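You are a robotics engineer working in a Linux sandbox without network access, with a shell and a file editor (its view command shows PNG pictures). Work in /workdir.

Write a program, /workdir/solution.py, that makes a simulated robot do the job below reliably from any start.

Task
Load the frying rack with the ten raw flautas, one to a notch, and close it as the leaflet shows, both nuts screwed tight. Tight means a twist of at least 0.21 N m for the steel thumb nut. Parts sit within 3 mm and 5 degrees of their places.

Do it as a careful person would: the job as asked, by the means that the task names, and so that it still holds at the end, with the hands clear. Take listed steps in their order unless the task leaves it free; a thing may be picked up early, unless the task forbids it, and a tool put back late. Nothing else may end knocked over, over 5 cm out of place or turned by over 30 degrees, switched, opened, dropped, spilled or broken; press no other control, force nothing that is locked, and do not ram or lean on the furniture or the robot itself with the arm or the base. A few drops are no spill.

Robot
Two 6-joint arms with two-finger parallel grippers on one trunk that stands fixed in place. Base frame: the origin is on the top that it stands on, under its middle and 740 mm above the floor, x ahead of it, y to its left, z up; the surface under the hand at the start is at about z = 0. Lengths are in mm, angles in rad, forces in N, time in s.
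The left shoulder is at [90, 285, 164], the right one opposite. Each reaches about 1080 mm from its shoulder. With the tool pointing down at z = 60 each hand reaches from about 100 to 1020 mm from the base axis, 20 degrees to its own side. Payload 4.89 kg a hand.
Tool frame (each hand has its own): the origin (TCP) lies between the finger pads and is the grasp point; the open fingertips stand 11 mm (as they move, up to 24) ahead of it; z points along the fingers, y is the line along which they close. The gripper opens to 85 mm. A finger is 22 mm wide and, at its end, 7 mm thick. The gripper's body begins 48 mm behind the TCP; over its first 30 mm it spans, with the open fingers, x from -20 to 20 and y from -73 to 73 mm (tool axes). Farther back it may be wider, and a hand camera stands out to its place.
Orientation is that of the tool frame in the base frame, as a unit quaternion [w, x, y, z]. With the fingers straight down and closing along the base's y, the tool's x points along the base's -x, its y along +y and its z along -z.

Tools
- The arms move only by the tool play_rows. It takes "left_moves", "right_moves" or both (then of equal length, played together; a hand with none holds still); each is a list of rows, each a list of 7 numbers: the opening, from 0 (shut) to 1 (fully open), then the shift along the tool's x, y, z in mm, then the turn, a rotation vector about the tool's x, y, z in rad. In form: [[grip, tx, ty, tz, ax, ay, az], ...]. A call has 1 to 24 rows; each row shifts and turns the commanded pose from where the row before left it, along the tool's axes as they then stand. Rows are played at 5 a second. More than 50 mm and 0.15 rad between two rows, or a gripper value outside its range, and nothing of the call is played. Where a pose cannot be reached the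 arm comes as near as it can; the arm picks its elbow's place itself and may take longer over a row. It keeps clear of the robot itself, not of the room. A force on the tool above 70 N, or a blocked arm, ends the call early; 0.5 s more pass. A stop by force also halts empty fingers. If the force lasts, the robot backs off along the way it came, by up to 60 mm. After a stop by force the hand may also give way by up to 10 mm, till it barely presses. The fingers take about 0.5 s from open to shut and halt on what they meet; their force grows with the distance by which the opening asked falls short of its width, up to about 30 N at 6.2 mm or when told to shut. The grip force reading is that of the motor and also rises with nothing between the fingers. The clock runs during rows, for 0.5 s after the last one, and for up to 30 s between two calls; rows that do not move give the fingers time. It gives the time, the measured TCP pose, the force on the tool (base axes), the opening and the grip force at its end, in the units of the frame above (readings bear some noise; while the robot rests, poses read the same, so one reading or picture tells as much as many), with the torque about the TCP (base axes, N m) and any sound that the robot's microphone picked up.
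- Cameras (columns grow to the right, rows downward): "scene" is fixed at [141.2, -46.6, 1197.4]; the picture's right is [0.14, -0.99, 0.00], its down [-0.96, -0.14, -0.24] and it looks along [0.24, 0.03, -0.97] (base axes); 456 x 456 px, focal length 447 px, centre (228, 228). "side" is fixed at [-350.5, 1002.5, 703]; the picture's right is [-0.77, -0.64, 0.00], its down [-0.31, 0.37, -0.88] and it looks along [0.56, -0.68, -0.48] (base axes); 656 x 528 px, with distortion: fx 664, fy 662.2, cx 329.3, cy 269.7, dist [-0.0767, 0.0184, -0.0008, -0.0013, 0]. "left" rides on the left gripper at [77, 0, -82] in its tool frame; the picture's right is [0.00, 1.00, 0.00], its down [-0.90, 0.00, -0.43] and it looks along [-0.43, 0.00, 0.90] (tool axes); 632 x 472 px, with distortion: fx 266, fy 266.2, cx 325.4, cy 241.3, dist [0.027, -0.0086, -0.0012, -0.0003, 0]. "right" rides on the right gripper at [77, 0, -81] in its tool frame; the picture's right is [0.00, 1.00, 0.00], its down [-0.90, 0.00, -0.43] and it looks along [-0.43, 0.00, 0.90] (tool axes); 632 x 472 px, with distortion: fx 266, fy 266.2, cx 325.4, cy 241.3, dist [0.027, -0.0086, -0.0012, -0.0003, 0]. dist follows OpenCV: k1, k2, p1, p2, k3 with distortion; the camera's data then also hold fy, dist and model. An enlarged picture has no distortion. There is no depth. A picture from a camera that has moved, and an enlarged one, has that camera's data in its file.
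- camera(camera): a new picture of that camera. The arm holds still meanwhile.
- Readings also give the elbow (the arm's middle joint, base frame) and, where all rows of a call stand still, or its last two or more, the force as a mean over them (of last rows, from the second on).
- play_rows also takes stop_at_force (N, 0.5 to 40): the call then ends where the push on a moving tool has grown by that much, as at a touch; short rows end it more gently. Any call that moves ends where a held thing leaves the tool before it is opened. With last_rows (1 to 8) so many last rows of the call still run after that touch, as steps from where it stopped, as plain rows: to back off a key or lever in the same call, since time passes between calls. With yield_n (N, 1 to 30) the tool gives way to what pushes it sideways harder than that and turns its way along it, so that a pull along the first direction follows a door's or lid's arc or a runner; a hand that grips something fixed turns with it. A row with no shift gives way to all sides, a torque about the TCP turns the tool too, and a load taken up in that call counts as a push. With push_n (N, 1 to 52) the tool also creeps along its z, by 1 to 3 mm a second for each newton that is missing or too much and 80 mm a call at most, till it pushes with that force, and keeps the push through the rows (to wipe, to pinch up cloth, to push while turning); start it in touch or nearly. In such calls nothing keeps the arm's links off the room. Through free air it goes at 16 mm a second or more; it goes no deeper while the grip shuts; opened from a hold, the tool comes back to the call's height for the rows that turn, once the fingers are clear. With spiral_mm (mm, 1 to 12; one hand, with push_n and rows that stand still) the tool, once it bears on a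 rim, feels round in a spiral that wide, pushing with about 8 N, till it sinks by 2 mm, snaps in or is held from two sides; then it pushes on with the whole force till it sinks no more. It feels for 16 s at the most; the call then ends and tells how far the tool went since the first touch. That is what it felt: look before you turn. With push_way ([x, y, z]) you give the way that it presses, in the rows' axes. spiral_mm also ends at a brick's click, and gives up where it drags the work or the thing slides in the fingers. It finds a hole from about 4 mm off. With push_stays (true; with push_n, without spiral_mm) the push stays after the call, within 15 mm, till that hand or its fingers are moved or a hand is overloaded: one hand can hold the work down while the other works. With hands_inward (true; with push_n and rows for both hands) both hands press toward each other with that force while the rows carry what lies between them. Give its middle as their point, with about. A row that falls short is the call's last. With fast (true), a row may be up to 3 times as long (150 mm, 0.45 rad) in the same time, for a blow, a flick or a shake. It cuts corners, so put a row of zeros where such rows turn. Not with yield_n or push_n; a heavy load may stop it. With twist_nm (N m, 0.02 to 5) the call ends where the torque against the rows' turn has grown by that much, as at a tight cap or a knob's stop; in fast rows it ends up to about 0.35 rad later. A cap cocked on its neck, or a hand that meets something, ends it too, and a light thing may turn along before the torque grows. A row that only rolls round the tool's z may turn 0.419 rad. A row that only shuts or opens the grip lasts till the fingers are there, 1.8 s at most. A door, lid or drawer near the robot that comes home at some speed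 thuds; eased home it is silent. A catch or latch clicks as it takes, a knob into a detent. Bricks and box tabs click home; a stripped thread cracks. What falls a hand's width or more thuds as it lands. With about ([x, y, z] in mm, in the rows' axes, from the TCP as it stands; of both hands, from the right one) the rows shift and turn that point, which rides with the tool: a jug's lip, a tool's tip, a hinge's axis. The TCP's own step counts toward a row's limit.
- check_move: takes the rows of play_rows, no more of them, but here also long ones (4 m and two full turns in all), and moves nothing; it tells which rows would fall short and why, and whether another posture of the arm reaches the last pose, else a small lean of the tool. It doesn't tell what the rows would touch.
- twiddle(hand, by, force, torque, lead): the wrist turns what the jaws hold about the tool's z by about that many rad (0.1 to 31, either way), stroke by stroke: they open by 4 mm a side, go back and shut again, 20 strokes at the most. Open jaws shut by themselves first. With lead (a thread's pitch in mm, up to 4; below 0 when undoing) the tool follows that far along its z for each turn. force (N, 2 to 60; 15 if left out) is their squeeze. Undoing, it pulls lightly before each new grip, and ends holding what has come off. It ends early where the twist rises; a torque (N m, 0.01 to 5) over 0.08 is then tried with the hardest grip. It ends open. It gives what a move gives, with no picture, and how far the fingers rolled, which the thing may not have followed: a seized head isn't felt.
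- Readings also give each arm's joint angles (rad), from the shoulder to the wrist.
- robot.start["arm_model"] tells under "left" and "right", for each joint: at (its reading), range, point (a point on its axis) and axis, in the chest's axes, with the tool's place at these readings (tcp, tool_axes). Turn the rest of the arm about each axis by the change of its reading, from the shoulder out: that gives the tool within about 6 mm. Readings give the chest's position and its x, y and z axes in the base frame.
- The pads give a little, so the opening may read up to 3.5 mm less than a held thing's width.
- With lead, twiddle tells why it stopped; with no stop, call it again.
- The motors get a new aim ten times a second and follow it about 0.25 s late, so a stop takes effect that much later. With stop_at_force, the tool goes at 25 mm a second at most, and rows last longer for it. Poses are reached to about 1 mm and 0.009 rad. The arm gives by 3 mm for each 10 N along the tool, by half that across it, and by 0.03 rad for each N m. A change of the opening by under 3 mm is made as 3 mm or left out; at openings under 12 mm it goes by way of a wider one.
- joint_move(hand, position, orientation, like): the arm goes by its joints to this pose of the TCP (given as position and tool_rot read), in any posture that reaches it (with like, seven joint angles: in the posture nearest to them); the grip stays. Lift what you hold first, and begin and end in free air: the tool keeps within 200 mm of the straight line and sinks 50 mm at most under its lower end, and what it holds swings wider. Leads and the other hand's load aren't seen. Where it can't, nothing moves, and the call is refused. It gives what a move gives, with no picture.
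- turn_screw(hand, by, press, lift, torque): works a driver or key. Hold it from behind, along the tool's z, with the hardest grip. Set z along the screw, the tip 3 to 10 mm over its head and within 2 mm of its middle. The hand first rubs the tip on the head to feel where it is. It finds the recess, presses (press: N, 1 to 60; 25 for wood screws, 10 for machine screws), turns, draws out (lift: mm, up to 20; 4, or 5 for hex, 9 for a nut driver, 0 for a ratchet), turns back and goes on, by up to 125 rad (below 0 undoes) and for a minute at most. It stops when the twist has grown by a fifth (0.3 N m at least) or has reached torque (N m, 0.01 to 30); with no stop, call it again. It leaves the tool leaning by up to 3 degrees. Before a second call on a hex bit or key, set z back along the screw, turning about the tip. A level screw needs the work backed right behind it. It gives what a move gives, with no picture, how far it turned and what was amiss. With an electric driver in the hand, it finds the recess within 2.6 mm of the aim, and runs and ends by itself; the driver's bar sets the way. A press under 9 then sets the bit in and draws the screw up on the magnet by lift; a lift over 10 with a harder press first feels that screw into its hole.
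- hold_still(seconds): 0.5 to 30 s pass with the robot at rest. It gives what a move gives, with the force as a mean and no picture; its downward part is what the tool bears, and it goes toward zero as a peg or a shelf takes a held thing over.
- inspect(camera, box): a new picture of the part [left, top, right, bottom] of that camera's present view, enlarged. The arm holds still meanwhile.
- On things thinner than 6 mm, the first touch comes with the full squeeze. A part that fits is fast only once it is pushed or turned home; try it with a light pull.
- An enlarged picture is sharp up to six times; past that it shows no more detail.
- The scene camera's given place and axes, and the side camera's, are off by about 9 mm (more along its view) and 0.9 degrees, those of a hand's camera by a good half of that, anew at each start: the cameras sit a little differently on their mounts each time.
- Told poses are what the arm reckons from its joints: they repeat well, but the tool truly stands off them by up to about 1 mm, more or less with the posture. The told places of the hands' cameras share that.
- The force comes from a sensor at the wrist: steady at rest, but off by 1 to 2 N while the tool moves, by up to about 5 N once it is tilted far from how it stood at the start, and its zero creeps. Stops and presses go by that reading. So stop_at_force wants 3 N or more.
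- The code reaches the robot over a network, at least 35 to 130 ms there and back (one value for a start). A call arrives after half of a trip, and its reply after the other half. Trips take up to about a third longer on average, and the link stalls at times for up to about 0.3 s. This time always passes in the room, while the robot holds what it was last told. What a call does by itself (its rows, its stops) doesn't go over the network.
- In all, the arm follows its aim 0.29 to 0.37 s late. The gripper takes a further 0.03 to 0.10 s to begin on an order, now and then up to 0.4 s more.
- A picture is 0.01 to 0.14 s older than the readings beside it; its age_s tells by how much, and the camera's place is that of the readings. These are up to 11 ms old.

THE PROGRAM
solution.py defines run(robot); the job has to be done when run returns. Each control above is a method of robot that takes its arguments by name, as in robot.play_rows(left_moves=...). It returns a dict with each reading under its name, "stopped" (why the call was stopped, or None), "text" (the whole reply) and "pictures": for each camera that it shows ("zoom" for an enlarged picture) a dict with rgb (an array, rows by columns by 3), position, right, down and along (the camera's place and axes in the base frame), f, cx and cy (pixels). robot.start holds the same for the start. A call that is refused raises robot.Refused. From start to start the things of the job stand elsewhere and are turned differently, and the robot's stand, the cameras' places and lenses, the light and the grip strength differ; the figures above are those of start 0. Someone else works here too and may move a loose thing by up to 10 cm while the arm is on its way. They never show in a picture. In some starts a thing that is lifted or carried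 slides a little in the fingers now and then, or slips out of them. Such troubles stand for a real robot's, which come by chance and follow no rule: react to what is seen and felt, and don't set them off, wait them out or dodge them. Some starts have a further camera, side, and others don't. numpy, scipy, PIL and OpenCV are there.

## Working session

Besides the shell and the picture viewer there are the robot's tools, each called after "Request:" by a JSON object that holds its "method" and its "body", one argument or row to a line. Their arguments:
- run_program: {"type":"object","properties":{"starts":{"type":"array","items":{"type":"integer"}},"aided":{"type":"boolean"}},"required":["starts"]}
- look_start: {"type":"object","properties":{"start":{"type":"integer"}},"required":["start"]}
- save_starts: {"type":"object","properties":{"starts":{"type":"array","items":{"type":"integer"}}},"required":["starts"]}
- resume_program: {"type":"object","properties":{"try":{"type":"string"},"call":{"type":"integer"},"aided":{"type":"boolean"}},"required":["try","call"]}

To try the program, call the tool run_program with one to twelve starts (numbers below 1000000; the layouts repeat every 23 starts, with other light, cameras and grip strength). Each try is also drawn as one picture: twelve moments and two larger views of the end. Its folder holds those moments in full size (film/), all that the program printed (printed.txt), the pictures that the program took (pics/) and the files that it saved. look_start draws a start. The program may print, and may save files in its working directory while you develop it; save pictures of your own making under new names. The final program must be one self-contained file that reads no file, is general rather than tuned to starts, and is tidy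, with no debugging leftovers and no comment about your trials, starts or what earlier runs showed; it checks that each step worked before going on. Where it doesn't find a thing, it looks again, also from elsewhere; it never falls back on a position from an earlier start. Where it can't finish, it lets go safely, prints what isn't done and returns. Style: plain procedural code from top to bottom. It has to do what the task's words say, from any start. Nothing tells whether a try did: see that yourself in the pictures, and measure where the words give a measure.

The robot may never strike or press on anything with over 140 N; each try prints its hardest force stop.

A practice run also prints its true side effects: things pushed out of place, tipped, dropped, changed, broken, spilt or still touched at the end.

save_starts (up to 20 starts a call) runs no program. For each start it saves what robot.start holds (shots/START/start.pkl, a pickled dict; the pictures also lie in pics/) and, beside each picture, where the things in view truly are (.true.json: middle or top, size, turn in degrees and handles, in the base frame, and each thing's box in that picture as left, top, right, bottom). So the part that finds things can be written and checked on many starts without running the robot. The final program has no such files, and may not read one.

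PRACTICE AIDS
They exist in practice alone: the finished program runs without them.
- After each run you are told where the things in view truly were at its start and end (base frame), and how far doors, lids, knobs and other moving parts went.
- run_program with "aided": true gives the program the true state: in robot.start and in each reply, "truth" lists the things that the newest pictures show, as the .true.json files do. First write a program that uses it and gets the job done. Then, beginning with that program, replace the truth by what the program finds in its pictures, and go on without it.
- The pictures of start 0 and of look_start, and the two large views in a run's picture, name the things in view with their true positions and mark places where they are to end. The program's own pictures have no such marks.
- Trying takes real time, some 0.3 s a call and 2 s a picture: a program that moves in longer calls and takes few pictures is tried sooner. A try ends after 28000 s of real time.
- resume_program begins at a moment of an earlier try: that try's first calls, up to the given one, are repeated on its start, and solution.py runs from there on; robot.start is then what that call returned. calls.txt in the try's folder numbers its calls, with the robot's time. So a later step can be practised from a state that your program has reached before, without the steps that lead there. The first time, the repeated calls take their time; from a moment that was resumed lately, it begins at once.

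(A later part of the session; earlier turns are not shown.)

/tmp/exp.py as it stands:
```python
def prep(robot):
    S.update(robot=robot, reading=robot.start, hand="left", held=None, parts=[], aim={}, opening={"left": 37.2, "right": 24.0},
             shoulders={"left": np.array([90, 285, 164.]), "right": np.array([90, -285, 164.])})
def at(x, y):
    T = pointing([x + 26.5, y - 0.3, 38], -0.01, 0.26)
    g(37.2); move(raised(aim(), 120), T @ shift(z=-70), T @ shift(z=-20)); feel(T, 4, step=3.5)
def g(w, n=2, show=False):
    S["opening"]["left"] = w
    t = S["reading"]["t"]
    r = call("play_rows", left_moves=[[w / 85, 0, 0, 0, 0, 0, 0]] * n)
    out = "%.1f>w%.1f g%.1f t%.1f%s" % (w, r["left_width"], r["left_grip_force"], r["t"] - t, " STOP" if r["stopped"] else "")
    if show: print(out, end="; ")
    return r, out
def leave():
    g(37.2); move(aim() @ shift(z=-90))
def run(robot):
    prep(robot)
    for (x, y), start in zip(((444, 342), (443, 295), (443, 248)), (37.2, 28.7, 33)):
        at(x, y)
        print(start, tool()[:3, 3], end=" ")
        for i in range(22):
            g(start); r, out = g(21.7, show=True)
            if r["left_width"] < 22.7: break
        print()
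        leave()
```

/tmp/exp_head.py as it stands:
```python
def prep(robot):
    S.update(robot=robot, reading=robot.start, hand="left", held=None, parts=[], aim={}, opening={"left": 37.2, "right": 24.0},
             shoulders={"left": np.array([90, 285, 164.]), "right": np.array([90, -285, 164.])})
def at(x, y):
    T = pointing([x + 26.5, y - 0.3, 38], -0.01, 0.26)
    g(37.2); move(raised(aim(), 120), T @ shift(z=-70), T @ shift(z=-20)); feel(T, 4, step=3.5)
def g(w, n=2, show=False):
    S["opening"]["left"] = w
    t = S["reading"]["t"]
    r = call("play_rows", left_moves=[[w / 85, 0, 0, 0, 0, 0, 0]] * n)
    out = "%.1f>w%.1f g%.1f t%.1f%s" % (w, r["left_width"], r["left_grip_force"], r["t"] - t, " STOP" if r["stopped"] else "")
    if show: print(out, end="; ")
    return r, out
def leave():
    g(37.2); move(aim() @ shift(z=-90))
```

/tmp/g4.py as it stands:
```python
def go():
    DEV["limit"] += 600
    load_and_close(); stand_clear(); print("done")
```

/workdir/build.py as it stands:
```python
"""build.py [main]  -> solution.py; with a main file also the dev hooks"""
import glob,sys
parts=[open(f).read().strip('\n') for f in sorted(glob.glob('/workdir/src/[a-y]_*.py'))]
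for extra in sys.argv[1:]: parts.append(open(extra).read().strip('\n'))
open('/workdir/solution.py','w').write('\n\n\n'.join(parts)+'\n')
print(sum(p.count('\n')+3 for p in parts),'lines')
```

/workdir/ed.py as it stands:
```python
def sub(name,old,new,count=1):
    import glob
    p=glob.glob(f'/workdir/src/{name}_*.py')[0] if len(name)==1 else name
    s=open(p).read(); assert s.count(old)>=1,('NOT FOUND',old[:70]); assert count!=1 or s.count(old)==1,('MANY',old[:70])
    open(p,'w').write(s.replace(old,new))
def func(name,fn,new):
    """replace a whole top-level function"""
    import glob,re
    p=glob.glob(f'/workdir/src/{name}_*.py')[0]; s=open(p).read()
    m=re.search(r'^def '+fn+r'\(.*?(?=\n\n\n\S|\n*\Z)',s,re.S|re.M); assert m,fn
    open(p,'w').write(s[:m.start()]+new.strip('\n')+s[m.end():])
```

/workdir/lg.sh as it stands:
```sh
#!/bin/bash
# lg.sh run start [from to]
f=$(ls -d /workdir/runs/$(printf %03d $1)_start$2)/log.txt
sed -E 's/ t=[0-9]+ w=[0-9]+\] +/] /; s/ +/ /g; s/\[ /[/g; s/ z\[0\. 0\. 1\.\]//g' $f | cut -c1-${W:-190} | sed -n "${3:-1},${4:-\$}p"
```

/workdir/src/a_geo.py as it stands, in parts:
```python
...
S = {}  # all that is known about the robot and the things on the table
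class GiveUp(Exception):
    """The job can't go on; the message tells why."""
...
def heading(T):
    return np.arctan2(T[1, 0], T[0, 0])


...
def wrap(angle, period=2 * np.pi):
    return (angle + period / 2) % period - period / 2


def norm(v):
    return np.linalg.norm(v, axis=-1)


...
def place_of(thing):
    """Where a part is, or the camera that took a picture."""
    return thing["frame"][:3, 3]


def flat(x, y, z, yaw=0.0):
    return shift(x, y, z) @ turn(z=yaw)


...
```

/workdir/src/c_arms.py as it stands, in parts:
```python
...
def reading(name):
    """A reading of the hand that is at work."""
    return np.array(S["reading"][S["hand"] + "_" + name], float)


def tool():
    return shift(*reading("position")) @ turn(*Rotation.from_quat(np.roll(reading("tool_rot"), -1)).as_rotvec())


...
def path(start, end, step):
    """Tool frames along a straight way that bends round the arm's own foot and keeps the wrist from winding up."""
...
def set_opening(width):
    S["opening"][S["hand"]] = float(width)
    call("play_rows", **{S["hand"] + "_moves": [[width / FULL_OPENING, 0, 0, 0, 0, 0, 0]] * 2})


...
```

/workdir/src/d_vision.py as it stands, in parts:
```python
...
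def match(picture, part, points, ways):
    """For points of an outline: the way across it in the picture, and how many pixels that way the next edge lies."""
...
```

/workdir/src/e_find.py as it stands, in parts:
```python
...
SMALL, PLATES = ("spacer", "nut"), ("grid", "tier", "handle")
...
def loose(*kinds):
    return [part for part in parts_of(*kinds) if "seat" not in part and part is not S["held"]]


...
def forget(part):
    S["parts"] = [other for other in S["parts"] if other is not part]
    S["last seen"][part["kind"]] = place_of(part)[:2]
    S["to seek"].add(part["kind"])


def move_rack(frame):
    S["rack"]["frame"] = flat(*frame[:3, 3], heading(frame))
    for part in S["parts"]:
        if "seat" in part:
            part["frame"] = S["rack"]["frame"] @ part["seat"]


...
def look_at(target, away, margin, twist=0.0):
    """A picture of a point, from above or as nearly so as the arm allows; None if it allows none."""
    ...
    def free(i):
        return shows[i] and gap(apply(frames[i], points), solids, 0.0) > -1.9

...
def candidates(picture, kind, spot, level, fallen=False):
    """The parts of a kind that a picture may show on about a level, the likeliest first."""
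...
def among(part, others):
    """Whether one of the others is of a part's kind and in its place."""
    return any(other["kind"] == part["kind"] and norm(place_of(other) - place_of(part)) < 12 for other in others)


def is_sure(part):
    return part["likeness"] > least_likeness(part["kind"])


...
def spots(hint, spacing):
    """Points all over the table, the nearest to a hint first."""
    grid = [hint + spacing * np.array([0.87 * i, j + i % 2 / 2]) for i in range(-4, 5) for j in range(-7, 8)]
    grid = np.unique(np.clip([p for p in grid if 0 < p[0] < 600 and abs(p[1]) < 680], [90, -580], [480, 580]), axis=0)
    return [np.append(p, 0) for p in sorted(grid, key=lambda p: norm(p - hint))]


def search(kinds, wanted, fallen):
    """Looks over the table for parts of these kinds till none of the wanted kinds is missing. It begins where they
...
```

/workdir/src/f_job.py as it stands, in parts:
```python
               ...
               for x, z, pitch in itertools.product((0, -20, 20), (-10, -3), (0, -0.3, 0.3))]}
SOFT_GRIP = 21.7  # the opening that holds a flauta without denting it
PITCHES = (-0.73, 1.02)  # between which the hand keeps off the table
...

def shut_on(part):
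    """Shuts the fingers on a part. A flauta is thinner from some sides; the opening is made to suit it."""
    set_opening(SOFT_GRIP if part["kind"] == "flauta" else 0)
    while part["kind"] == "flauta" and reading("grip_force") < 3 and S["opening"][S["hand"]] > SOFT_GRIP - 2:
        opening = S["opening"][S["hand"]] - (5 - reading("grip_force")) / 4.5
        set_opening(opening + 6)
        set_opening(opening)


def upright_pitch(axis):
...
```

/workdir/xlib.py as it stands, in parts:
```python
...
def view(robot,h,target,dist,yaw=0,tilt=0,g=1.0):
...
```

Request:
{"method": "resume_program", "body": {
  "try": "048_start254",
  "call": 523
}}

```text
start 254: the program ran to its end; ended at 1110 s after 147 calls; force stops 0; side effects: none; picture: runs/053_start254/film.png
truly, at the start (base frame, mm): rack base middle [327.0, -8.0, 59.0], turned -174.0 degrees; raw flauta middle [295.0, 392.0, 20.0], turned -91.0 degrees; raw flauta middle [294.0, 345.0, 20.0], turned -91.0 degrees; raw flauta middle [293.0, 298.0, 20.0], turned -91.0 degrees; raw flauta middle [292.0, 251.0, 20.0], turned -91.0 degrees; raw flauta middle [291.0, 204.0, 20.0], turned -91.0 degrees; dark spacer middle [223.0, -166.0, 10.0], turned -174.0 degrees; dark spacer middle [350.0, -132.0, 15.0], turned -37.0 degrees; raw flauta middle [445.0, 389.0, 20.0], turned -91.0 degrees; raw flauta middle [444.0, 342.0, 20.0], turned -91.0 degrees; raw flauta middle [443.0, 295.0, 20.0], turned -91.0 degrees; raw flauta middle [442.0, 248.0, 20.0], turned -91.0 degrees; raw flauta middle [441.0, 201.0, 20.0], turned -91.0 degrees; dark spacer middle [176.0, -302.0, 15.0], turned 50.0 degrees; dark spacer middle [195.0, -345.0, 10.0], turned 88.0 degrees; notched tier middle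 [315.0, -345.0, 31.0], turned -90.0 degrees
truly, at the end (base frame, mm): rack base middle [327.0, -8.0, 59.0], turned -174.0 degrees; raw flauta middle [247.0, -15.0, 26.0], turned -174.0 degrees; raw flauta middle [326.0, -7.0, 26.0], turned -174.0 degrees; raw flauta middle [407.0, -1.0, 26.0], turned -174.0 degrees; raw flauta middle [310.0, 251.0, 20.0], turned -92.0 degrees; raw flauta middle [367.0, -3.0, 26.0], turned -174.0 degrees; dark spacer middle [223.0, -166.0, 10.0], turned -174.0 degrees; raw flauta middle [288.0, -12.0, 26.0], turned -174.0 degrees; raw flauta middle [443.0, 343.0, 20.0], turned -91.0 degrees; raw flauta middle [442.0, 296.0, 20.0], turned -91.0 degrees; raw flauta middle [442.0, 249.0, 20.0], turned -91.0 degrees; raw flauta middle [407.0, 97.0, 12.0], turned -105.0 degrees; dark spacer middle [448.0, 4.0, 29.0], turned 51.0 degrees; dark spacer middle [195.0, -345.0, 10.0], turned 88.0 degrees; notched tier middle [326.0, -8.0, 55.0], turned 6.0 degrees; cover grid middle [420.0, -345.0, 24.0], turned -90.0 degrees
37.2 [470.8 341.4  37.7] 21.7>w23.1 g7.9 t1.3; 21.7>w23.5 g5.6 t1.5; 21.7>w23.1 g6.8 t1.5; 21.7>w23.5 g4.7 t1.4; 21.7>w23.1 g7.6 t1.6; 21.7>w23.5 g5.8 t1.6; 21.7>w23.1 g8.0 t1.5; 21.7>w23.5 g4.8 t1.3; 21.7>w23.5 g5.5 t2.1; 21.7>w23.1 g8.0 t1.6; 21.7>w23.5 g5.2 t1.4; 21.7>w23.1 g8.0 t1.6; 21.7>w23.5 g5.0 t1.4; 21.7>w23.1 g7.8 t1.6; 21.7>w23.5 g5.3 t1.5; 21.7>w23.1 g7.3 t1.6; 21.7>w23.5 g5.0 t1.3; 21.7>w23.1 g8.5 t1.5; 21.7>w23.5 g5.8 t1.3; 21.7>w23.1 g7.6 t1.7; 21.7>w23.5 g4.8 t1.4; 21.7>w23.1 g7.8 t1.5; 
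28.7 [470.1 294.9  37.9] 21.7>w23.5 g5.4 t1.3; 21.7>w23.1 g8.1 t1.1; 21.7>w23.5 g5.1 t1.3; 21.7>w23.1 g7.6 t1.1; 21.7>w23.5 g5.1 t1.3; 21.7>w23.1 g7.3 t1.5; 21.7>w23.5 g4.7 t1.3; 21.7>w23.1 g8.1 t1.5; 21.7>w23.5 g5.6 t1.3; 21.7>w23.1 g8.0 t1.6; 21.7>w23.5 g5.0 t1.5; 21.7>w23.1 g8.4 t1.6; 21.7>w23.5 g5.7 t1.4; 21.7>w23.1 g7.6 t1.5; 21.7>w23.5 g4.6 t1.3; 21.7>w23.1 g8.3 t1.7; 21.7>w23.5 g5.3 t1.4; 21.7>w23.1 g7.6 t1.5; 21.7>w23.5 g5.2 t1.3; 21.7>w23.1 g7.9 t1.5; 21.7>w23.5 g4.9 t1.3; 21.7>w23.1 g7.4 t1.5; 
33 [469.5 247.9  38. ] 21.7>w23.5 g5.3 t1.4; 21.7>w23.1 g7.7 t1.5; 21.7>w23.5 g5.8 t1.4; 21.7>w23.1 g7.7 t1.6; 21.7>w23.5 g5.6 t1.4; 21.7>w23.1 g8.1 t1.5; 21.7>w23.5 g5.0 t1.3; 21.7>w23.1 g7.5 t1.6; 21.7>w23.5 g5.1 t1.4; 21.7>w23.1 g7.5 t1.6; 21.7>w23.5 g5.6 t1.4; 21.7>w23.1 g7.5 t1.6; 21.7>w23.5 g5.5 t1.4; 21.7>w23.1 g7.9 t1.6; 21.7>w23.5 g4.8 t1.3; 21.7>w23.1 g7.1 t1.5; 21.7>w23.5 g5.3 t1.3; 21.7>w23.1 g8.2 t1.6; 21.7>w23.5 g5.5 t1.4; 21.7>w23.1 g7.5 t1.5; 21.7>w23.5 g5.6 t1.3; 21.7>w23.1 g7.7 t1.6;
```

```bash
cd /workdir && cat /tmp/exp_head.py > /tmp/exp.py; cat >> /tmp/exp.py <<'E'
def run(robot):
    prep(robot)
    plans = ([(37.2, 22.7)] * 6 + [(37.2, 22.4)] * 6 + [(37.2, 22.1)] * 6, [(25.2, 21.7)] * 6 + [(25.2, 21.9)] * 6 + [(25.2, 22.2)] * 6,
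             [(37.2, w) for w in (21.3, 21, 20.7, 20.4, 20.1, 19.8, 19.5) for _ in range(3)])
    for (x, y), plan in zip(((444, 342), (443, 295), (443, 248)), plans):
        at(x, y)
        print(plan[0], tool()[:3, 3], end=" ")
        for start, w in plan:
            g(start); r, out = g(w, show=True)
            if r["stopped"]: break
        print()
        leave()
E
python3 build.py /tmp/exp.py
```

```text
1878 lines
```

Request:
{"method": "resume_program", "body": {
  "try": "048_start254",
  "call": 523
}}

```text
start 254: the program ran to its end; ended at 1016 s after 83 calls; force stops 0; side effects: rack flauta broken; picture: runs/054_start254/film.png
truly, at the start (base frame, mm): rack base middle [327.0, -8.0, 59.0], turned -174.0 degrees; raw flauta middle [295.0, 392.0, 20.0], turned -91.0 degrees; raw flauta middle [294.0, 345.0, 20.0], turned -91.0 degrees; raw flauta middle [293.0, 298.0, 20.0], turned -91.0 degrees; raw flauta middle [292.0, 251.0, 20.0], turned -91.0 degrees; raw flauta middle [291.0, 204.0, 20.0], turned -91.0 degrees; dark spacer middle [223.0, -166.0, 10.0], turned -174.0 degrees; dark spacer middle [350.0, -132.0, 15.0], turned -37.0 degrees; raw flauta middle [445.0, 389.0, 20.0], turned -91.0 degrees; raw flauta middle [444.0, 342.0, 20.0], turned -91.0 degrees; raw flauta middle [443.0, 295.0, 20.0], turned -91.0 degrees; raw flauta middle [442.0, 248.0, 20.0], turned -91.0 degrees; raw flauta middle [441.0, 201.0, 20.0], turned -91.0 degrees; dark spacer middle [176.0, -302.0, 15.0], turned 50.0 degrees; dark spacer middle [195.0, -345.0, 10.0], turned 88.0 degrees; notched tier middle [315.0, -345.0, 31.0], turned -90.0 degrees
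truly, at the end (base frame, mm): rack base middle [327.0, -8.0, 59.0], turned -174.0 degrees; raw flauta middle [247.0, -15.0, 26.0], turned -174.0 degrees; raw flauta middle [326.0, -7.0, 26.0], turned -174.0 degrees; raw flauta middle [407.0, -1.0, 26.0], turned -174.0 degrees; raw flauta middle [309.0, 250.0, 20.0], turned -92.0 degrees; raw flauta middle [367.0, -3.0, 26.0], turned -174.0 degrees; dark spacer middle [223.0, -166.0, 10.0], turned -174.0 degrees; raw flauta middle [288.0, -12.0, 26.0], turned -174.0 degrees; raw flauta middle [444.0, 343.0, 20.0], turned -91.0 degrees; raw flauta middle [443.0, 296.0, 20.0], turned -91.0 degrees; raw flauta middle [442.0, 249.0, 20.0], turned -91.0 degrees; raw flauta middle [407.0, 97.0, 12.0], turned -105.0 degrees; dark spacer middle [448.0, 4.0, 29.0], turned 51.0 degrees; dark spacer middle [195.0, -345.0, 10.0], turned 88.0 degrees; notched tier middle [326.0, -8.0, 55.0], turned 6.0 degrees; cover grid middle [420.0, -345.0, 24.0], turned -90.0 degrees
(37.2, 22.7) [470.8 341.4  37.7] 22.7>w22.9 g0.0 t1.5 STOP; 
(25.2, 21.7) [469.4 294.5  38.1] 21.7>w23.1 g6.7 t1.2; 21.7>w23.1 g8.3 t1.4; 21.7>w23.5 g5.6 t1.2; 21.7>w23.1 g7.5 t1.1; 21.7>w23.5 g5.2 t2.0; 21.7>w23.1 g8.6 t1.2; 21.9>w23.5 g5.1 t1.2; 21.9>w23.1 g7.6 t1.2; 21.9>w23.5 g4.9 t1.2; 21.9>w23.1 g7.8 t1.3; 21.9>w23.5 g5.1 t1.4; 21.9>w22.4 g0.0 t2.2 STOP; 
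(37.2, 21.3) [469.6 248.   37.6] 21.3>w23.1 g6.4 t1.3; 21.3>w23.1 g7.2 t1.4; 21.3>w23.1 g7.7 t1.6; 21.0>w23.1 g8.1 t1.4; 21.0>w23.1 g8.6 t1.4; 21.0>w23.1 g7.7 t1.3; 20.7>w23.1 g9.7 t1.3; 20.7>w23.1 g10.6 t1.4; 20.7>w23.1 g10.0 t1.3; 20.4>w23.1 g10.0 t1.4; 20.4>w23.1 g10.8 t1.4; 20.4>w23.1 g10.5 t1.4; 20.1>w22.9 g14.0 t1.3; 20.1>w22.9 g13.8 t1.4; 20.1>w22.9 g13.4 t1.4; 19.8>w22.9 g14.8 t1.3; 19.8>w22.9 g12.6 t2.0; 19.8>w22.9 g12.4 t1.3; 19.5>w22.9 g15.2 t1.3; 19.5>w22.9 g12.6 t2.0; 19.5>w22.4 g12.8 t2.0;
```

```bash
cd /workdir && cat /tmp/exp_head.py > /tmp/exp.py; cat >> /tmp/exp.py <<'E'
def run(robot):
    prep(robot)
    plans = ([(37.2, 20.4)] * 3, [(37.2, 21.4)] * 24, [(28.7, 21.4)] * 24)
    for (x, y), plan in zip(((444, 342), (443, 295), (443, 248)), plans):
        at(x, y)
        print(plan[0], tool()[:3, 3], end=" ")
        for start, w in plan:
            g(start); r, out = g(w, show=True)
            if r["stopped"]: break
            if w < 21: r = robot.hold_still(seconds=12); print("held", r["left_width"], r["left_grip_force"], end="; ")
        g(28); g(23.6, show=True)
        print()
        leave()
E
python3 build.py /tmp/exp.py
```

```text
1879 lines
```

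Request:
{"method": "resume_program", "body": {
  "try": "048_start254",
  "call": 523
}}

```text
start 254: the program ran to its end; ended at 1111 s after 126 calls; force stops 0; side effects: none; picture: runs/055_start254/film.png
truly, at the start (base frame, mm): rack base middle [327.0, -8.0, 59.0], turned -174.0 degrees; raw flauta middle [295.0, 392.0, 20.0], turned -91.0 degrees; raw flauta middle [294.0, 345.0, 20.0], turned -91.0 degrees; raw flauta middle [293.0, 298.0, 20.0], turned -91.0 degrees; raw flauta middle [292.0, 251.0, 20.0], turned -91.0 degrees; raw flauta middle [291.0, 204.0, 20.0], turned -91.0 degrees; dark spacer middle [223.0, -166.0, 10.0], turned -174.0 degrees; dark spacer middle [350.0, -132.0, 15.0], turned -37.0 degrees; raw flauta middle [445.0, 389.0, 20.0], turned -91.0 degrees; raw flauta middle [444.0, 342.0, 20.0], turned -91.0 degrees; raw flauta middle [443.0, 295.0, 20.0], turned -91.0 degrees; raw flauta middle [442.0, 248.0, 20.0], turned -91.0 degrees; raw flauta middle [441.0, 201.0, 20.0], turned -91.0 degrees; dark spacer middle [176.0, -302.0, 15.0], turned 50.0 degrees; dark spacer middle [195.0, -345.0, 10.0], turned 88.0 degrees; notched tier middle [315.0, -345.0, 31.0], turned -90.0 degrees
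truly, at the end (base frame, mm): rack base middle [327.0, -8.0, 59.0], turned -174.0 degrees; raw flauta middle [247.0, -15.0, 26.0], turned -174.0 degrees; raw flauta middle [326.0, -7.0, 26.0], turned -174.0 degrees; raw flauta middle [407.0, -1.0, 26.0], turned -174.0 degrees; raw flauta middle [310.0, 250.0, 20.0], turned -92.0 degrees; raw flauta middle [367.0, -3.0, 26.0], turned -174.0 degrees; dark spacer middle [223.0, -166.0, 10.0], turned -174.0 degrees; raw flauta middle [288.0, -12.0, 26.0], turned -174.0 degrees; raw flauta middle [444.0, 342.0, 20.0], turned -91.0 degrees; raw flauta middle [442.0, 295.0, 20.0], turned -90.0 degrees; raw flauta middle [443.0, 249.0, 20.0], turned -90.0 degrees; raw flauta middle [407.0, 97.0, 12.0], turned -105.0 degrees; dark spacer middle [448.0, 4.0, 29.0], turned 51.0 degrees; dark spacer middle [195.0, -345.0, 10.0], turned 88.0 degrees; notched tier middle [326.0, -8.0, 55.0], turned 6.0 degrees; cover grid middle [420.0, -345.0, 24.0], turned -90.0 degrees
(37.2, 20.4) [470.8 341.4  37.7] 20.4>w22.9 g11.9 t2.2; held 22.9 11.9; 20.4>w23.1 g10.8 t1.4; held 23.1 10.1; 20.4>w23.1 g9.9 t1.3; held 23.1 10.2; 23.6>w24.0 g1.5 t1.1; 
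(37.2, 21.4) [469.5 294.6  37.8] 21.4>w23.1 g7.6 t1.6; 21.4>w23.1 g7.4 t1.4; 21.4>w23.1 g8.4 t1.5; 21.4>w23.1 g8.0 t1.4; 21.4>w23.1 g7.7 t1.5; 21.4>w23.1 g7.6 t1.6; 21.4>w23.1 g7.2 t1.4; 21.4>w23.1 g8.1 t1.4; 21.4>w23.1 g7.8 t1.4; 21.4>w23.1 g8.9 t1.4; 21.4>w23.1 g8.0 t2.0; 21.4>w23.1 g9.1 t1.4; 21.4>w23.5 g5.4 t1.3; 21.4>w23.1 g8.4 t1.3; 21.4>w23.1 g9.0 t1.3; 21.4>w23.5 g5.2 t1.4; 21.4>w23.1 g6.9 t1.4; 21.4>w23.1 g7.7 t1.6; 21.4>w23.1 g7.1 t1.5; 21.4>w23.1 g8.8 t1.3; 21.4>w23.5 g5.1 t1.3; 21.4>w23.1 g6.6 t1.3; 21.4>w23.1 g6.8 t1.5; 21.4>w23.1 g7.5 t1.3; 23.6>w24.0 g1.1 t1.1; 
(28.7, 21.4) [469.7 248.2  38.3] 21.4>w23.1 g7.0 t1.3; 21.4>w23.1 g7.2 t1.1; 21.4>w23.1 g7.6 t1.5; 21.4>w23.1 g8.8 t1.3; 21.4>w23.1 g7.8 t1.4; 21.4>w23.1 g8.6 t1.5; 21.4>w23.1 g7.7 t1.3; 21.4>w23.1 g8.4 t1.5; 21.4>w23.1 g8.8 t1.3; 21.4>w23.1 g7.8 t1.5; 21.4>w23.1 g8.4 t1.4; 21.4>w23.1 g8.2 t1.3; 21.4>w23.1 g7.0 t1.1; 21.4>w23.1 g8.3 t1.6; 21.4>w23.1 g8.4 t1.4; 21.4>w23.5 g5.9 t1.3; 21.4>w23.1 g7.1 t1.4; 21.4>w23.1 g8.3 t1.6; 21.4>w23.1 g8.5 t1.4; 21.4>w23.1 g8.8 t1.5; 21.4>w23.5 g5.5 t1.4; 21.4>w23.1 g6.8 t1.5; 21.4>w23.1 g7.1 t1.5; 21.4>w23.1 g8.1 t1.3; 23.6>w24.0 g1.2 t1.1;
```

```bash
cd /workdir && python3 - <<'E'
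import re,glob,collections,numpy as np
res=[]
for d in sorted(glob.glob('runs/04[1247]*_start*')):
    try: L=open(d+'/log.txt').read().splitlines()
    except: continue
    out=[];shut=[];free=[]
    for i,l in enumerate(L):
        m=re.search(r'^\[(\d+) t=(\d+).*set_opening -> ([\d.]+) None at \[(.*?)\].* w([\d.]+) g([\d.]+)',l)
        if not m: continue
        if float(m[3])==21.7: out.append((float(m[5]),float(m[6])))
        if float(m[3])==0 and float(m[5])>10: shut.append(float(m[6]))
        if float(m[3])==37.2: free.append(float(m[5]))
    if out: res.append((np.mean([g for w,g in out]),f"{d[5:]} max {np.mean(shut) if shut else 0:.0f} free {np.mean(free):.1f} | "+' '.join(f"{w}/{g}" for w,g in out[:11])))
for _,s in sorted(res)[::2]: print(s)
E
```

```text
042_start227 max 23 free 37.5 | 23.7/3.9 23.7/4.9 23.7/3.4 23.7/3.3 23.7/3.3 24.1/2.6 23.7/3.0 23.7/4.0 23.7/4.5 23.7/3.3 23.7/3.1
041_start212 max 21 free 37.3 | 23.6/4.6 23.6/4.4 23.6/4.2 23.6/4.5 23.6/4.5 23.6/3.4 23.6/4.2 23.6/4.2 23.6/4.6 22.9/3.0 23.6/3.2
047_start247 max 23 free 37.4 | 24.0/2.7 24.0/3.4 23.7/4.3 23.7/4.7 23.7/4.4 23.7/4.3 23.7/4.8 23.7/4.5 23.7/4.4 23.7/4.1
044_start236 max 21 free 37.6 | 24.0/4.2 23.6/4.2 24.0/4.5 23.6/3.9 23.6/4.4 23.6/3.9 23.6/4.6 24.0/4.4 23.6/3.7 23.6/4.5
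047_start250 max 23 free 37.2 | 24.0/2.8 23.6/4.6 23.6/4.6 23.6/4.8 23.6/4.5 23.6/4.4 23.6/4.2 23.6/4.9 23.6/3.8 23.6/4.6
044_start231 max 25 free 37.2 | 23.5/4.4 23.5/4.8 23.5/5.3 23.2/5.0 23.2/5.3 23.5/5.1 23.5/5.0 23.5/5.2 23.5/4.7 23.5/5.5
041_start217 max 26 free 37.3 | 23.5/5.0 23.5/5.5 23.5/5.6 23.5/5.2 23.5/4.4 23.5/4.9 23.5/5.5 23.5/4.9 23.5/5.4 23.5/4.9
041_start210 max 31 free 37.1 | 23.6/5.2 23.6/5.9 23.6/3.9 23.6/5.6 23.6/7.0 23.6/4.5 23.6/5.4 23.6/6.2 23.6/3.9 23.6/5.9
044_start242 max 39 free 37.0 | 23.5/4.8 23.5/6.8 23.5/4.9 23.1/6.4 23.5/5.2 23.1/6.6 23.5/5.3 23.5/4.9 23.5/4.8 23.5/5.2
047_start243 max 36 free 37.0 | 23.8/5.7 23.8/5.0 23.8/4.2 23.8/8.6 23.8/5.0 23.8/5.9 23.8/4.3 23.8/6.5 23.8/5.0 23.8/6.0 23.8/6.4
044_start238 max 22 free 37.1 | 23.8/4.7 23.8/5.9 23.8/6.8 23.8/6.9 23.8/4.7 23.8/5.5 23.8/4.8 23.8/5.8 23.8/6.0 23.8/6.3
044_start233 max 42 free 37.1 | 23.7/4.2 23.2/7.1 23.7/4.4 23.7/7.5 23.7/4.8 23.7/4.3 23.7/5.0 23.2/7.4 23.2/6.9 23.7/5.1 23.2/7.0
042_start219 max 40 free 37.0 | 23.7/6.8 23.7/5.7 23.7/6.7 23.7/6.7 23.7/7.0 23.7/5.5 23.7/7.2 23.7/4.7 23.7/5.6 23.7/4.7 23.7/4.5
042_start224 max 33 free 37.1 | 23.7/6.9 23.7/4.5 23.7/6.7 23.7/4.2 23.7/6.3 23.7/7.5 23.7/4.5 23.7/5.1 23.7/7.6 23.7/7.4 23.7/5.1
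044_start240 max 36 free 37.2 | 23.7/5.5 23.7/6.2 23.7/5.1 23.7/6.0 23.7/8.1 23.7/4.9 23.7/6.0 23.7/7.7 23.7/5.3 23.7/6.2
047_start254 max 40 free 37.4 | 23.5/6.0 23.1/8.0 23.5/5.5 23.1/8.0 23.5/5.0
044_start232 max 30 free 37.2 | 23.7/7.7 23.7/7.3 23.7/6.9 23.7/6.9 23.7/5.9 23.7/6.0 23.7/7.2 23.7/6.7 23.7/6.8 23.7/7.0 23.7/6.6
041_start213 max 38 free 37.1 | 23.6/7.6 23.6/5.4 23.6/6.7 23.6/7.6 23.6/5.5 23.6/6.7 23.6/9.1 23.6/5.7 23.6/7.3 23.6/8.7
042_start228 max 34 free 37.0 | 23.6/8.1 23.6/7.7 23.6/7.4 23.6/6.3 23.6/7.6 23.6/6.6 23.6/6.8 23.6/7.1 23.6/7.4 23.6/7.6
042_start229 max 43 free 37.2 | 23.2/9.3 23.6/5.4 23.6/7.1 23.6/9.3 23.6/5.8 23.6/7.2 23.6/9.1 23.6/6.6 23.6/7.2 23.6/8.3
044_start241 max 40 free 37.5 | 23.2/8.8 23.2/8.4 23.2/8.7 23.2/9.3 23.2/8.7 23.2/8.6 23.2/7.9 23.2/8.0 23.2/8.3 23.2/7.6 23.2/8.0
```

```bash
cd /workdir && python3 - <<'E'
import sys; sys.path.insert(0,'/workdir')
from ed import *
sub('f','SOFT_GRIP = 21.7','SOFT_GRIP = 21.4')
func('f','shut_on','''
def shut_on(part):
    """Shuts the fingers on a part. A flauta that is too thin for the usual opening is given one that suits it."""
    set_opening(SOFT_GRIP if part["kind"] == "flauta" else 0)
    if part["kind"] == "flauta" and reading("grip_force") < 2.4:
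        opening = reading("width") + reading("grip_force") / 4 - 2.5
        set_opening(opening + 8)
        set_opening(opening)
''')
E
cat /tmp/exp_head.py > /tmp/exp.py; cat >> /tmp/exp.py <<'E'
def run(robot):
    prep(robot)
    for x, y in ((444, 342), (443, 295), (443, 248)):
        at(x, y)
        for i in range(8):
            g(37.2); r, out = g(22.1, show=True)
            if r["stopped"]: break
        for i in range(3):
            g(37.2); shut_on(dict(kind="flauta")); print("| opening %.1f w %.1f g %.1f" % (S["opening"]["left"], reading("width"), reading("grip_force")), end=" ")
        print()
        leave()
E
python3 build.py /tmp/exp.py
```

```text
1877 lines
```

Request:
{"method": "resume_program", "body": {
  "try": "048_start254",
  "call": 523
}}

```text
start 254: the program ran to its end; ended at 1000 s after 69 calls; force stops 0; side effects: none; picture: runs/056_start254/film.png
truly, at the start (base frame, mm): rack base middle [327.0, -8.0, 59.0], turned -174.0 degrees; raw flauta middle [295.0, 392.0, 20.0], turned -91.0 degrees; raw flauta middle [294.0, 345.0, 20.0], turned -91.0 degrees; raw flauta middle [293.0, 298.0, 20.0], turned -91.0 degrees; raw flauta middle [292.0, 251.0, 20.0], turned -91.0 degrees; raw flauta middle [291.0, 204.0, 20.0], turned -91.0 degrees; dark spacer middle [223.0, -166.0, 10.0], turned -174.0 degrees; dark spacer middle [350.0, -132.0, 15.0], turned -37.0 degrees; raw flauta middle [445.0, 389.0, 20.0], turned -91.0 degrees; raw flauta middle [444.0, 342.0, 20.0], turned -91.0 degrees; raw flauta middle [443.0, 295.0, 20.0], turned -91.0 degrees; raw flauta middle [442.0, 248.0, 20.0], turned -91.0 degrees; raw flauta middle [441.0, 201.0, 20.0], turned -91.0 degrees; dark spacer middle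 [176.0, -302.0, 15.0], turned 50.0 degrees; dark spacer middle [195.0, -345.0, 10.0], turned 88.0 degrees; notched tier middle [315.0, -345.0, 31.0], turned -90.0 degrees
truly, at the end (base frame, mm): rack base middle [327.0, -8.0, 59.0], turned -174.0 degrees; raw flauta middle [247.0, -15.0, 26.0], turned -174.0 degrees; raw flauta middle [326.0, -7.0, 26.0], turned -174.0 degrees; raw flauta middle [407.0, -1.0, 26.0], turned -174.0 degrees; raw flauta middle [311.0, 251.0, 29.0], turned -92.0 degrees; raw flauta middle [367.0, -3.0, 26.0], turned -174.0 degrees; dark spacer middle [223.0, -166.0, 10.0], turned -174.0 degrees; raw flauta middle [288.0, -12.0, 26.0], turned -174.0 degrees; raw flauta middle [443.0, 343.0, 20.0], turned -91.0 degrees; raw flauta middle [443.0, 296.0, 20.0], turned -91.0 degrees; raw flauta middle [443.0, 249.0, 20.0], turned -91.0 degrees; raw flauta middle [407.0, 97.0, 12.0], turned -105.0 degrees; dark spacer middle [448.0, 4.0, 29.0], turned 51.0 degrees; dark spacer middle [195.0, -345.0, 10.0], turned 88.0 degrees; notched tier middle [326.0, -8.0, 55.0], turned 6.0 degrees; cover grid middle [420.0, -345.0, 24.0], turned -90.0 degrees
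22.1>w23.5 g5.6 t1.3; 22.1>w23.5 g5.1 t1.3; 22.1>w22.0 g0.0 t2.0 STOP; | opening 19.4 w 21.1 g 4.9 | opening 19.6 w 21.1 g 5.3 | opening 19.6 w 21.1 g 5.0 
22.1>w23.5 g5.1 t1.3; 22.1>w23.5 g4.7 t1.7; 22.1>w23.5 g4.1 t1.3; 22.1>w22.4 g0.0 t1.9 STOP; | opening 19.2 w 20.9 g 4.5 | opening 19.2 w 20.5 g 7.9 | opening 18.9 w 20.5 g 8.2 
22.1>w23.5 g4.7 t1.4; 22.1>w23.5 g4.4 t1.4; 22.1>w22.4 g1.3 t1.7 STOP; | opening 21.4 w 22.0 g 2.9 | opening 20.2 w 21.6 g 5.6 | opening 19.9 w 21.6 g 4.7
```

```bash
cd /workdir && python3 - <<'E'
import re,glob,numpy as np
z=[]
for d in sorted(glob.glob('runs/0[2-4]*_start*')):
    try: L=open(d+'/log.txt').read().splitlines()
    except: continue
    for i,l in enumerate(L):
        if 'find_rack ->' in l:
            m=re.search(r'base 0: \[(.*?)\]([\d.]+)',L[i-1])
            if m: z.append((float(m[1].split()[2]),float(m[2]),int(re.match(r'\[(\d+)',l)[1])))
z=np.array(z); 
for s in (z[:,2]<12, z[:,2]>=12): print(s.sum(), np.percentile(z[s,0],[0,5,50,95,100]), np.percentile(z[s,1],[0,5,50,95,100]))
E
grep -n "def find_rack" -A20 src/e_find.py
```

```text
86 [-11.  -6.   2.  11.  15.] [0.78 0.81 0.86 0.9  0.91]
9 [ 2.   2.   4.   9.2 10. ] [0.42  0.432 0.49  0.742 0.77 ]
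305:def find_rack():
306-    """Looks for the rack, first where it was last seen. There it needn't show well: something may have fallen on it.
307-    If it doesn't show at once, a plate that was meant to sit in it no longer counts as part of it."""
308-    known = S["rack"]["frame"]
309-    for twist in (0.0, 0.8):
310-        for spot in spots(known[:2, 3], 260)[:7]:
311-            picture = look_at(spot, 460, 245, twist)
312-            found = picture and candidates(picture, "base", spot, 0)
313-            if found and (is_sure(found[0]) or found[0]["likeness"] > 0.35 and among(found[0], S["parts"])):
314-                yaw = heading(known) + wrap(heading(found[0]["frame"]) - heading(known), np.pi)
315-                move_rack(flat(*place_of(found[0])[:2], 0, yaw))
316-                S["rack is"] = "just found"
317-                return
318-            if S["to confirm"] and S["to confirm"][0]["kind"] in PLATES:
319-                forget(S["to confirm"].pop())
320-    raise GiveUp("the rack isn't to be found")
321-
322-
323-def rack_shape(dots, plates):
324-    """The rack with all that is in it. Its dots, which a load shades, and the plates' edges are looked for as told."""
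325-    load = [dict(solid, seen=solid["seen"] and plates and part["kind"] != "flauta") for part in S["parts"]
```

```bash
cd /workdir && python3 - <<'E'
import sys; sys.path.insert(0,'/workdir')
from ed import *
func('e','find_rack','''
def find_rack():
    """Looks for the rack, first where it was last seen. There it needn't show well: something may have fallen on it.
    If it doesn't show at once, a plate that was meant to sit in it no longer counts as part of it."""
    def is_rack(part):
        beside_plates = all(norm((place_of(part) - place_of(plate))[:2]) > 45 for plate in loose(*PLATES))
        return part["likeness"] > 0.35 and among(part, S["parts"]) or is_sure(part) and beside_plates

    known = S["rack"]["frame"]
    for spot, twist in sorted(itertools.product(spots(known[:2, 3], 260)[:7], (0.0, 0.8, -0.8)),
                              key=lambda view: norm(view[0][:2] - known[:2, 3]) + 150 * abs(view[1])):
        picture = look_at(spot, 460, 245, twist)
        for found in filter(is_rack, candidates(picture, "base", spot, 0)[:2] if picture else []):
            yaw = heading(known) + wrap(heading(found["frame"]) - heading(known), np.pi)
            move_rack(flat(*place_of(found)[:2], 0, yaw))
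            S["rack is"] = "just found"
            return
        if S["to confirm"] and S["to confirm"][0]["kind"] in PLATES:
            forget(S["to confirm"].pop())
    raise GiveUp("the rack isn't to be found")
''')
E
python3 resm.py /tmp/g4.py 47:245:530
```

```text
1962 lines
47:245:530 ([245.2, -3.1, 178.2], 'right', 530) set() 13 [('grid', array([ 420., -245.,   19.])), ('handle', array([ 493., -245.,    7.]))]
```

Request:
{"method": "resume_program", "body": {
  "try": "047_start245",
  "call": 530
}}

```text
start 245: the program ran to its end; ended at 1505 s after 218 calls; force stops 0; side effects: none; picture: runs/057_start245/film.png
truly, at the start (base frame, mm): rack base middle [348.0, 20.0, 59.0], turned 15.0 degrees; raw flauta middle [278.0, 492.0, 20.0], turned -90.0 degrees; raw flauta middle [279.0, 445.0, 20.0], turned -90.0 degrees; raw flauta middle [279.0, 398.0, 20.0], turned -90.0 degrees; raw flauta middle [279.0, 351.0, 20.0], turned -90.0 degrees; raw flauta middle [279.0, 304.0, 20.0], turned -90.0 degrees; dark spacer middle [238.0, -113.0, 23.0], turned -90.0 degrees; dark spacer middle [184.0, -169.0, 10.0], turned 84.0 degrees; raw flauta middle [428.0, 493.0, 20.0], turned -90.0 degrees; raw flauta middle [429.0, 446.0, 20.0], turned -90.0 degrees; raw flauta middle [429.0, 399.0, 20.0], turned -90.0 degrees; raw flauta middle [429.0, 352.0, 20.0], turned -90.0 degrees; raw flauta middle [429.0, 305.0, 20.0], turned -90.0 degrees; dark spacer middle [52.0, -179.0, 15.0], turned -167.0 degrees; dark spacer middle [205.0, -221.0, 15.0], turned -121.0 degrees; notched tier middle [315.0, -245.0, 31.0], turned -90.0 degrees
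truly, at the end (base frame, mm): rack base middle [348.0, 20.0, 59.0], turned 15.0 degrees; raw flauta middle [309.0, 9.0, 26.0], turned -164.0 degrees; raw flauta middle [270.0, -1.0, 26.0], turned -164.0 degrees; raw flauta middle [348.0, 20.0, 26.0], turned -164.0 degrees; raw flauta middle [389.0, 30.0, 26.0], turned -164.0 degrees; raw flauta middle [427.0, 41.0, 26.0], turned -164.0 degrees; dark spacer middle [465.0, 52.0, 29.0], turned -79.0 degrees; dark spacer middle [231.0, -13.0, 67.0], turned -37.0 degrees; raw flauta middle [270.0, -1.0, 64.0], turned -164.0 degrees; raw flauta middle [388.0, 31.0, 64.0], turned -165.0 degrees; raw flauta middle [427.0, 42.0, 64.0], turned -164.0 degrees; raw flauta middle [350.0, 19.0, 64.0], turned -164.0 degrees; raw flauta middle [309.0, 10.0, 64.0], turned -165.0 degrees; dark spacer middle [465.0, 52.0, 67.0], turned 160.0 degrees; dark spacer middle [231.0, -13.0, 29.0], turned -91.0 degrees; notched tier middle [348.0, 20.0, 54.0], turned -165.0 degrees
done
```

```bash
cd /workdir; W=230 ./lg.sh 57 245 | head -24; W=230 ./lg.sh 57 245 | grep -E "STOP|raised|screw_on|END|twiddle" | cut -c1-200 | tail -40
```

```text
[530] ==== FILL spacer [122. 0. 66.5]
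[531] set_opening -> 38 None at [245.5 -3.1 177.8] F[1.5 -0.3 -0.9] M[0.01 0.17 -0.1 ] w37.7 g0.1
[532] choose_grip -> right [spacer[22.1 -109. 14.4] yaw0.2 L0.89, T[22.1 -109. 41.2] yaw1.31 lean[0. -0.], 22]
[534] travel -> T[22.1 -109. 171.2] yaw1.31 lean[0. -0.]
[535] refit -> True [pic0] spacer[22.6 -108.8 13.9] yaw0.2 L0.93
[536] feel -> False at [22.4 -109.5 85.3] F[-0.1 0.2 1.4] M[-0.04 -0.05 0.03] w37.7 g0.2 err[-0.19 -0.74 -0.39]
[537] refit -> True [pic0, pic1] spacer[22.5 -108.9 14.5] yaw0.2 L0.89
[539] feel -> False at [22.5 -109.2 41.7] F[-0.6 0.4 0.7] M[-0.06 -0.12 0.02] w37.7 g0.2 err[-0.01 -0.32 0.43]
[540] set_opening -> 0 None at [22.5 -109.3 41.2] F[-0.9 0.3 1. ] M[-0.07 -0.14 0.03] w22.1 g36.0
[542] choose_seat -> [F[122. 0. 66.5], 0]
[542] put_in F[122. 0. 66.5] 0
[544] travel -> T[465.5 51.7 199.3] yaw0.52 lean[0. -0.]
[545] follow_rack -> pic2 base[348.7 20.5 0.5] yaw15. L0.76
[545] look_in_hand -> True pic2 [-0.45 0.13 26.79] rot[3. 0. -1000.] kept 0.80 slid 0.80 [-0.75 0.14 27.24]
[546] feel -> False at [465.8 52.3 169.7] F[-0.1 0. 0.3] M[-0.01 -0.05 0.03] w22.1 g35.7 err[-0.39 0.13 0.4 ]
[547] follow_rack -> pic3 base[348.6 20.5 0.5] yaw15. L0.85
[547] look_in_hand -> True pic3 [-0.46 0.2 26.78] rot[2. 0. -1000.] kept 0.88 slid 0.88 [-0.51 0.21 26.85]
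[549] feel -> False at [465.7 52.4 158. ] F[-0.3 -0.4 0.4] M[0.04 -0.07 0.03] w22.1 g35.7 err[-0.33 0.03 0.67]
[550] feel -> False at [465.5 52.5 153.8] F[-0.8 -0.2 -0.4] M[0.01 -0.13 0.02] w22.1 g36.1 err[-0.53 0.13 0.47]
[551] feel -> False at [465.7 52.4 135.8] F[-0.2 0.3 -0.2] M[-0.05 -0.06 0.03] w22.1 g36.1 err[-0.33 0.03 0.97]
[552] feel -> False at [465.7 52.3 131.4] F[-0.2 0.1 -0.2] M[-0.03 -0.05 0.03] w22.1 g36.0 err[-0.33 -0.07 1.07]
[553] feel -> False at [465.6 52.6 128.1] F[0. 0.3 -0.1] M[-0.05 -0.03 0.03] w22.1 g36.1 err[-0.43 0.23 1.27]
[554] feel -> False at [465.6 52.5 99.2] F[-0.6 0.1 0.3] M[-0.02 -0.12 0.04] w22.1 g35.8 err[-0.43 0.13 1.37]
[555] feel -> False at [465.6 52.5 93.1] F[-0.6 -0.3 3.4] M[-0.03 -0.06 0.02] w22.1 g35.2 err[-0.43 0.13 2.27]
[671] twiddle {'by': 25, 'force': 15, 'torque': 0.32, 'lead': np.float64(1.25)} {'stopped': None, 'fingers rolled': 17.977, 'strokes': 7} [230.1 -12.3 133.1] [-0.3 -0.1 0.7] [0. -0.05 0.04] 42.2
[672] screw_on -> rise 3.5 stopped False tight None L0.86
[677] twiddle {'by': 25, 'force': 15, 'torque': 0.32, 'lead': np.float64(1.25)} {'stopped': None, 'fingers rolled': 17.977, 'strokes': 7} [230.2 -12.4 130.8] [-0.4 -0.3 0.6] [0.03 -0.06 0.03] 42.2
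[678] screw_on -> rise 0.5 stopped False tight None L0.82
[683] twiddle {'by': 25, 'force': 15, 'torque': 0.32, 'lead': np.float64(1.25)} {'stopped': 'the twist at the wrist rose to the torque asked for', 'fingers rolled': 1.379, 'strokes': 3} [230.3 -12.1 1
[684] screw_on -> rise 0.3 stopped True tight None L0.82
[686] screw_on -> rise 0.1 stopped True tight True L0.79
[731] twiddle {'by': 25, 'force': 15, 'torque': 0.32, 'lead': np.float64(1.25)} {'stopped': None, 'fingers rolled': 18.151, 'strokes': 7} [465.4 52.1 133. ] [-0.4 0.3 0.5] [-0.06 -0.04 0.04] 39.1
[732] screw_on -> rise 4.4 stopped False tight None L0.88
[737] twiddle {'by': 25, 'force': 15, 'torque': 0.32, 'lead': np.float64(1.25)} {'stopped': None, 'fingers rolled': 18.151, 'strokes': 7} [465.5 52.4 129.6] [-0.9 0.7 0.9] [-0.11 -0.13 0.03] 39.1
[738] screw_on -> rise 0.1 stopped False tight None L0.87
[743] twiddle {'by': 25, 'force': 15, 'torque': 0.32, 'lead': np.float64(1.25)} {'stopped': 'the twist at the wrist rose to the torque asked for', 'fingers rolled': 1.885, 'strokes': 3} [466. 52. 130.
[744] screw_on -> rise 0.8 stopped True tight None L0.87
[746] screw_on -> rise 0.5 stopped True tight True L0.86
[748] END base[348.6 19.6 0.2] yaw15.4 L0.00 
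[748] END grid[348.6 19.6 81.7] yaw-164.6 L0.63 seated
[748] END handle[348.6 19.6 89.7] yaw15.4 L0.80 seated
[748] END tier[348.6 19.6 43.7] yaw15.4 L0.76 seated
[748] END tray[363.3 -244.7 0. ] yaw-0.1 L0.76 
[748] END spacer[231. -12.8 28.7] yaw45.4 L0.93 seated
[748] END nut[466.2 52.1 108.7] yaw30.4 L0.89 seated
[748] END spacer[231. -12.8 66.7] yaw30.4 L0.85 seated
[748] END nut[231. -12.8 108.7] yaw30.4 L0.88 seated
[748] END spacer[466.2 52.1 28.7] yaw30.4 L0.96 seated
[748] END flauta[309.5 8.8 25.7] yaw-74.6 L0.74 seated
[748] END flauta[270.5 -1.9 25.7] yaw-74.6 L0.76 seated
[748] END flauta[309.5 8.8 63.7] yaw-74.6 L0.79 seated
[748] END flauta[426.6 41.2 25.7] yaw-74.6 L0.88 seated
[748] END flauta[387.6 30.4 25.7] yaw-74.6 L0.86 seated
[748] END flauta[426.6 41.2 63.7] yaw-74.6 L0.80 seated
[748] END flauta[348.6 19.6 25.7] yaw-74.6 L0.76 seated
[748] END flauta[348.6 19.6 63.7] yaw-74.6 L0.79 seated
[748] END flauta[270.5 -1.9 63.7] yaw-74.6 L0.90 seated
[748] END flauta[387.6 30.4 63.7] yaw-74.6 L0.82 seated
[748] END board[354. 399.5 0. ] yaw0.2 L0.80 
[748] END spacer[466.2 52.1 66.7] yaw30.4 L0.89 seated
```

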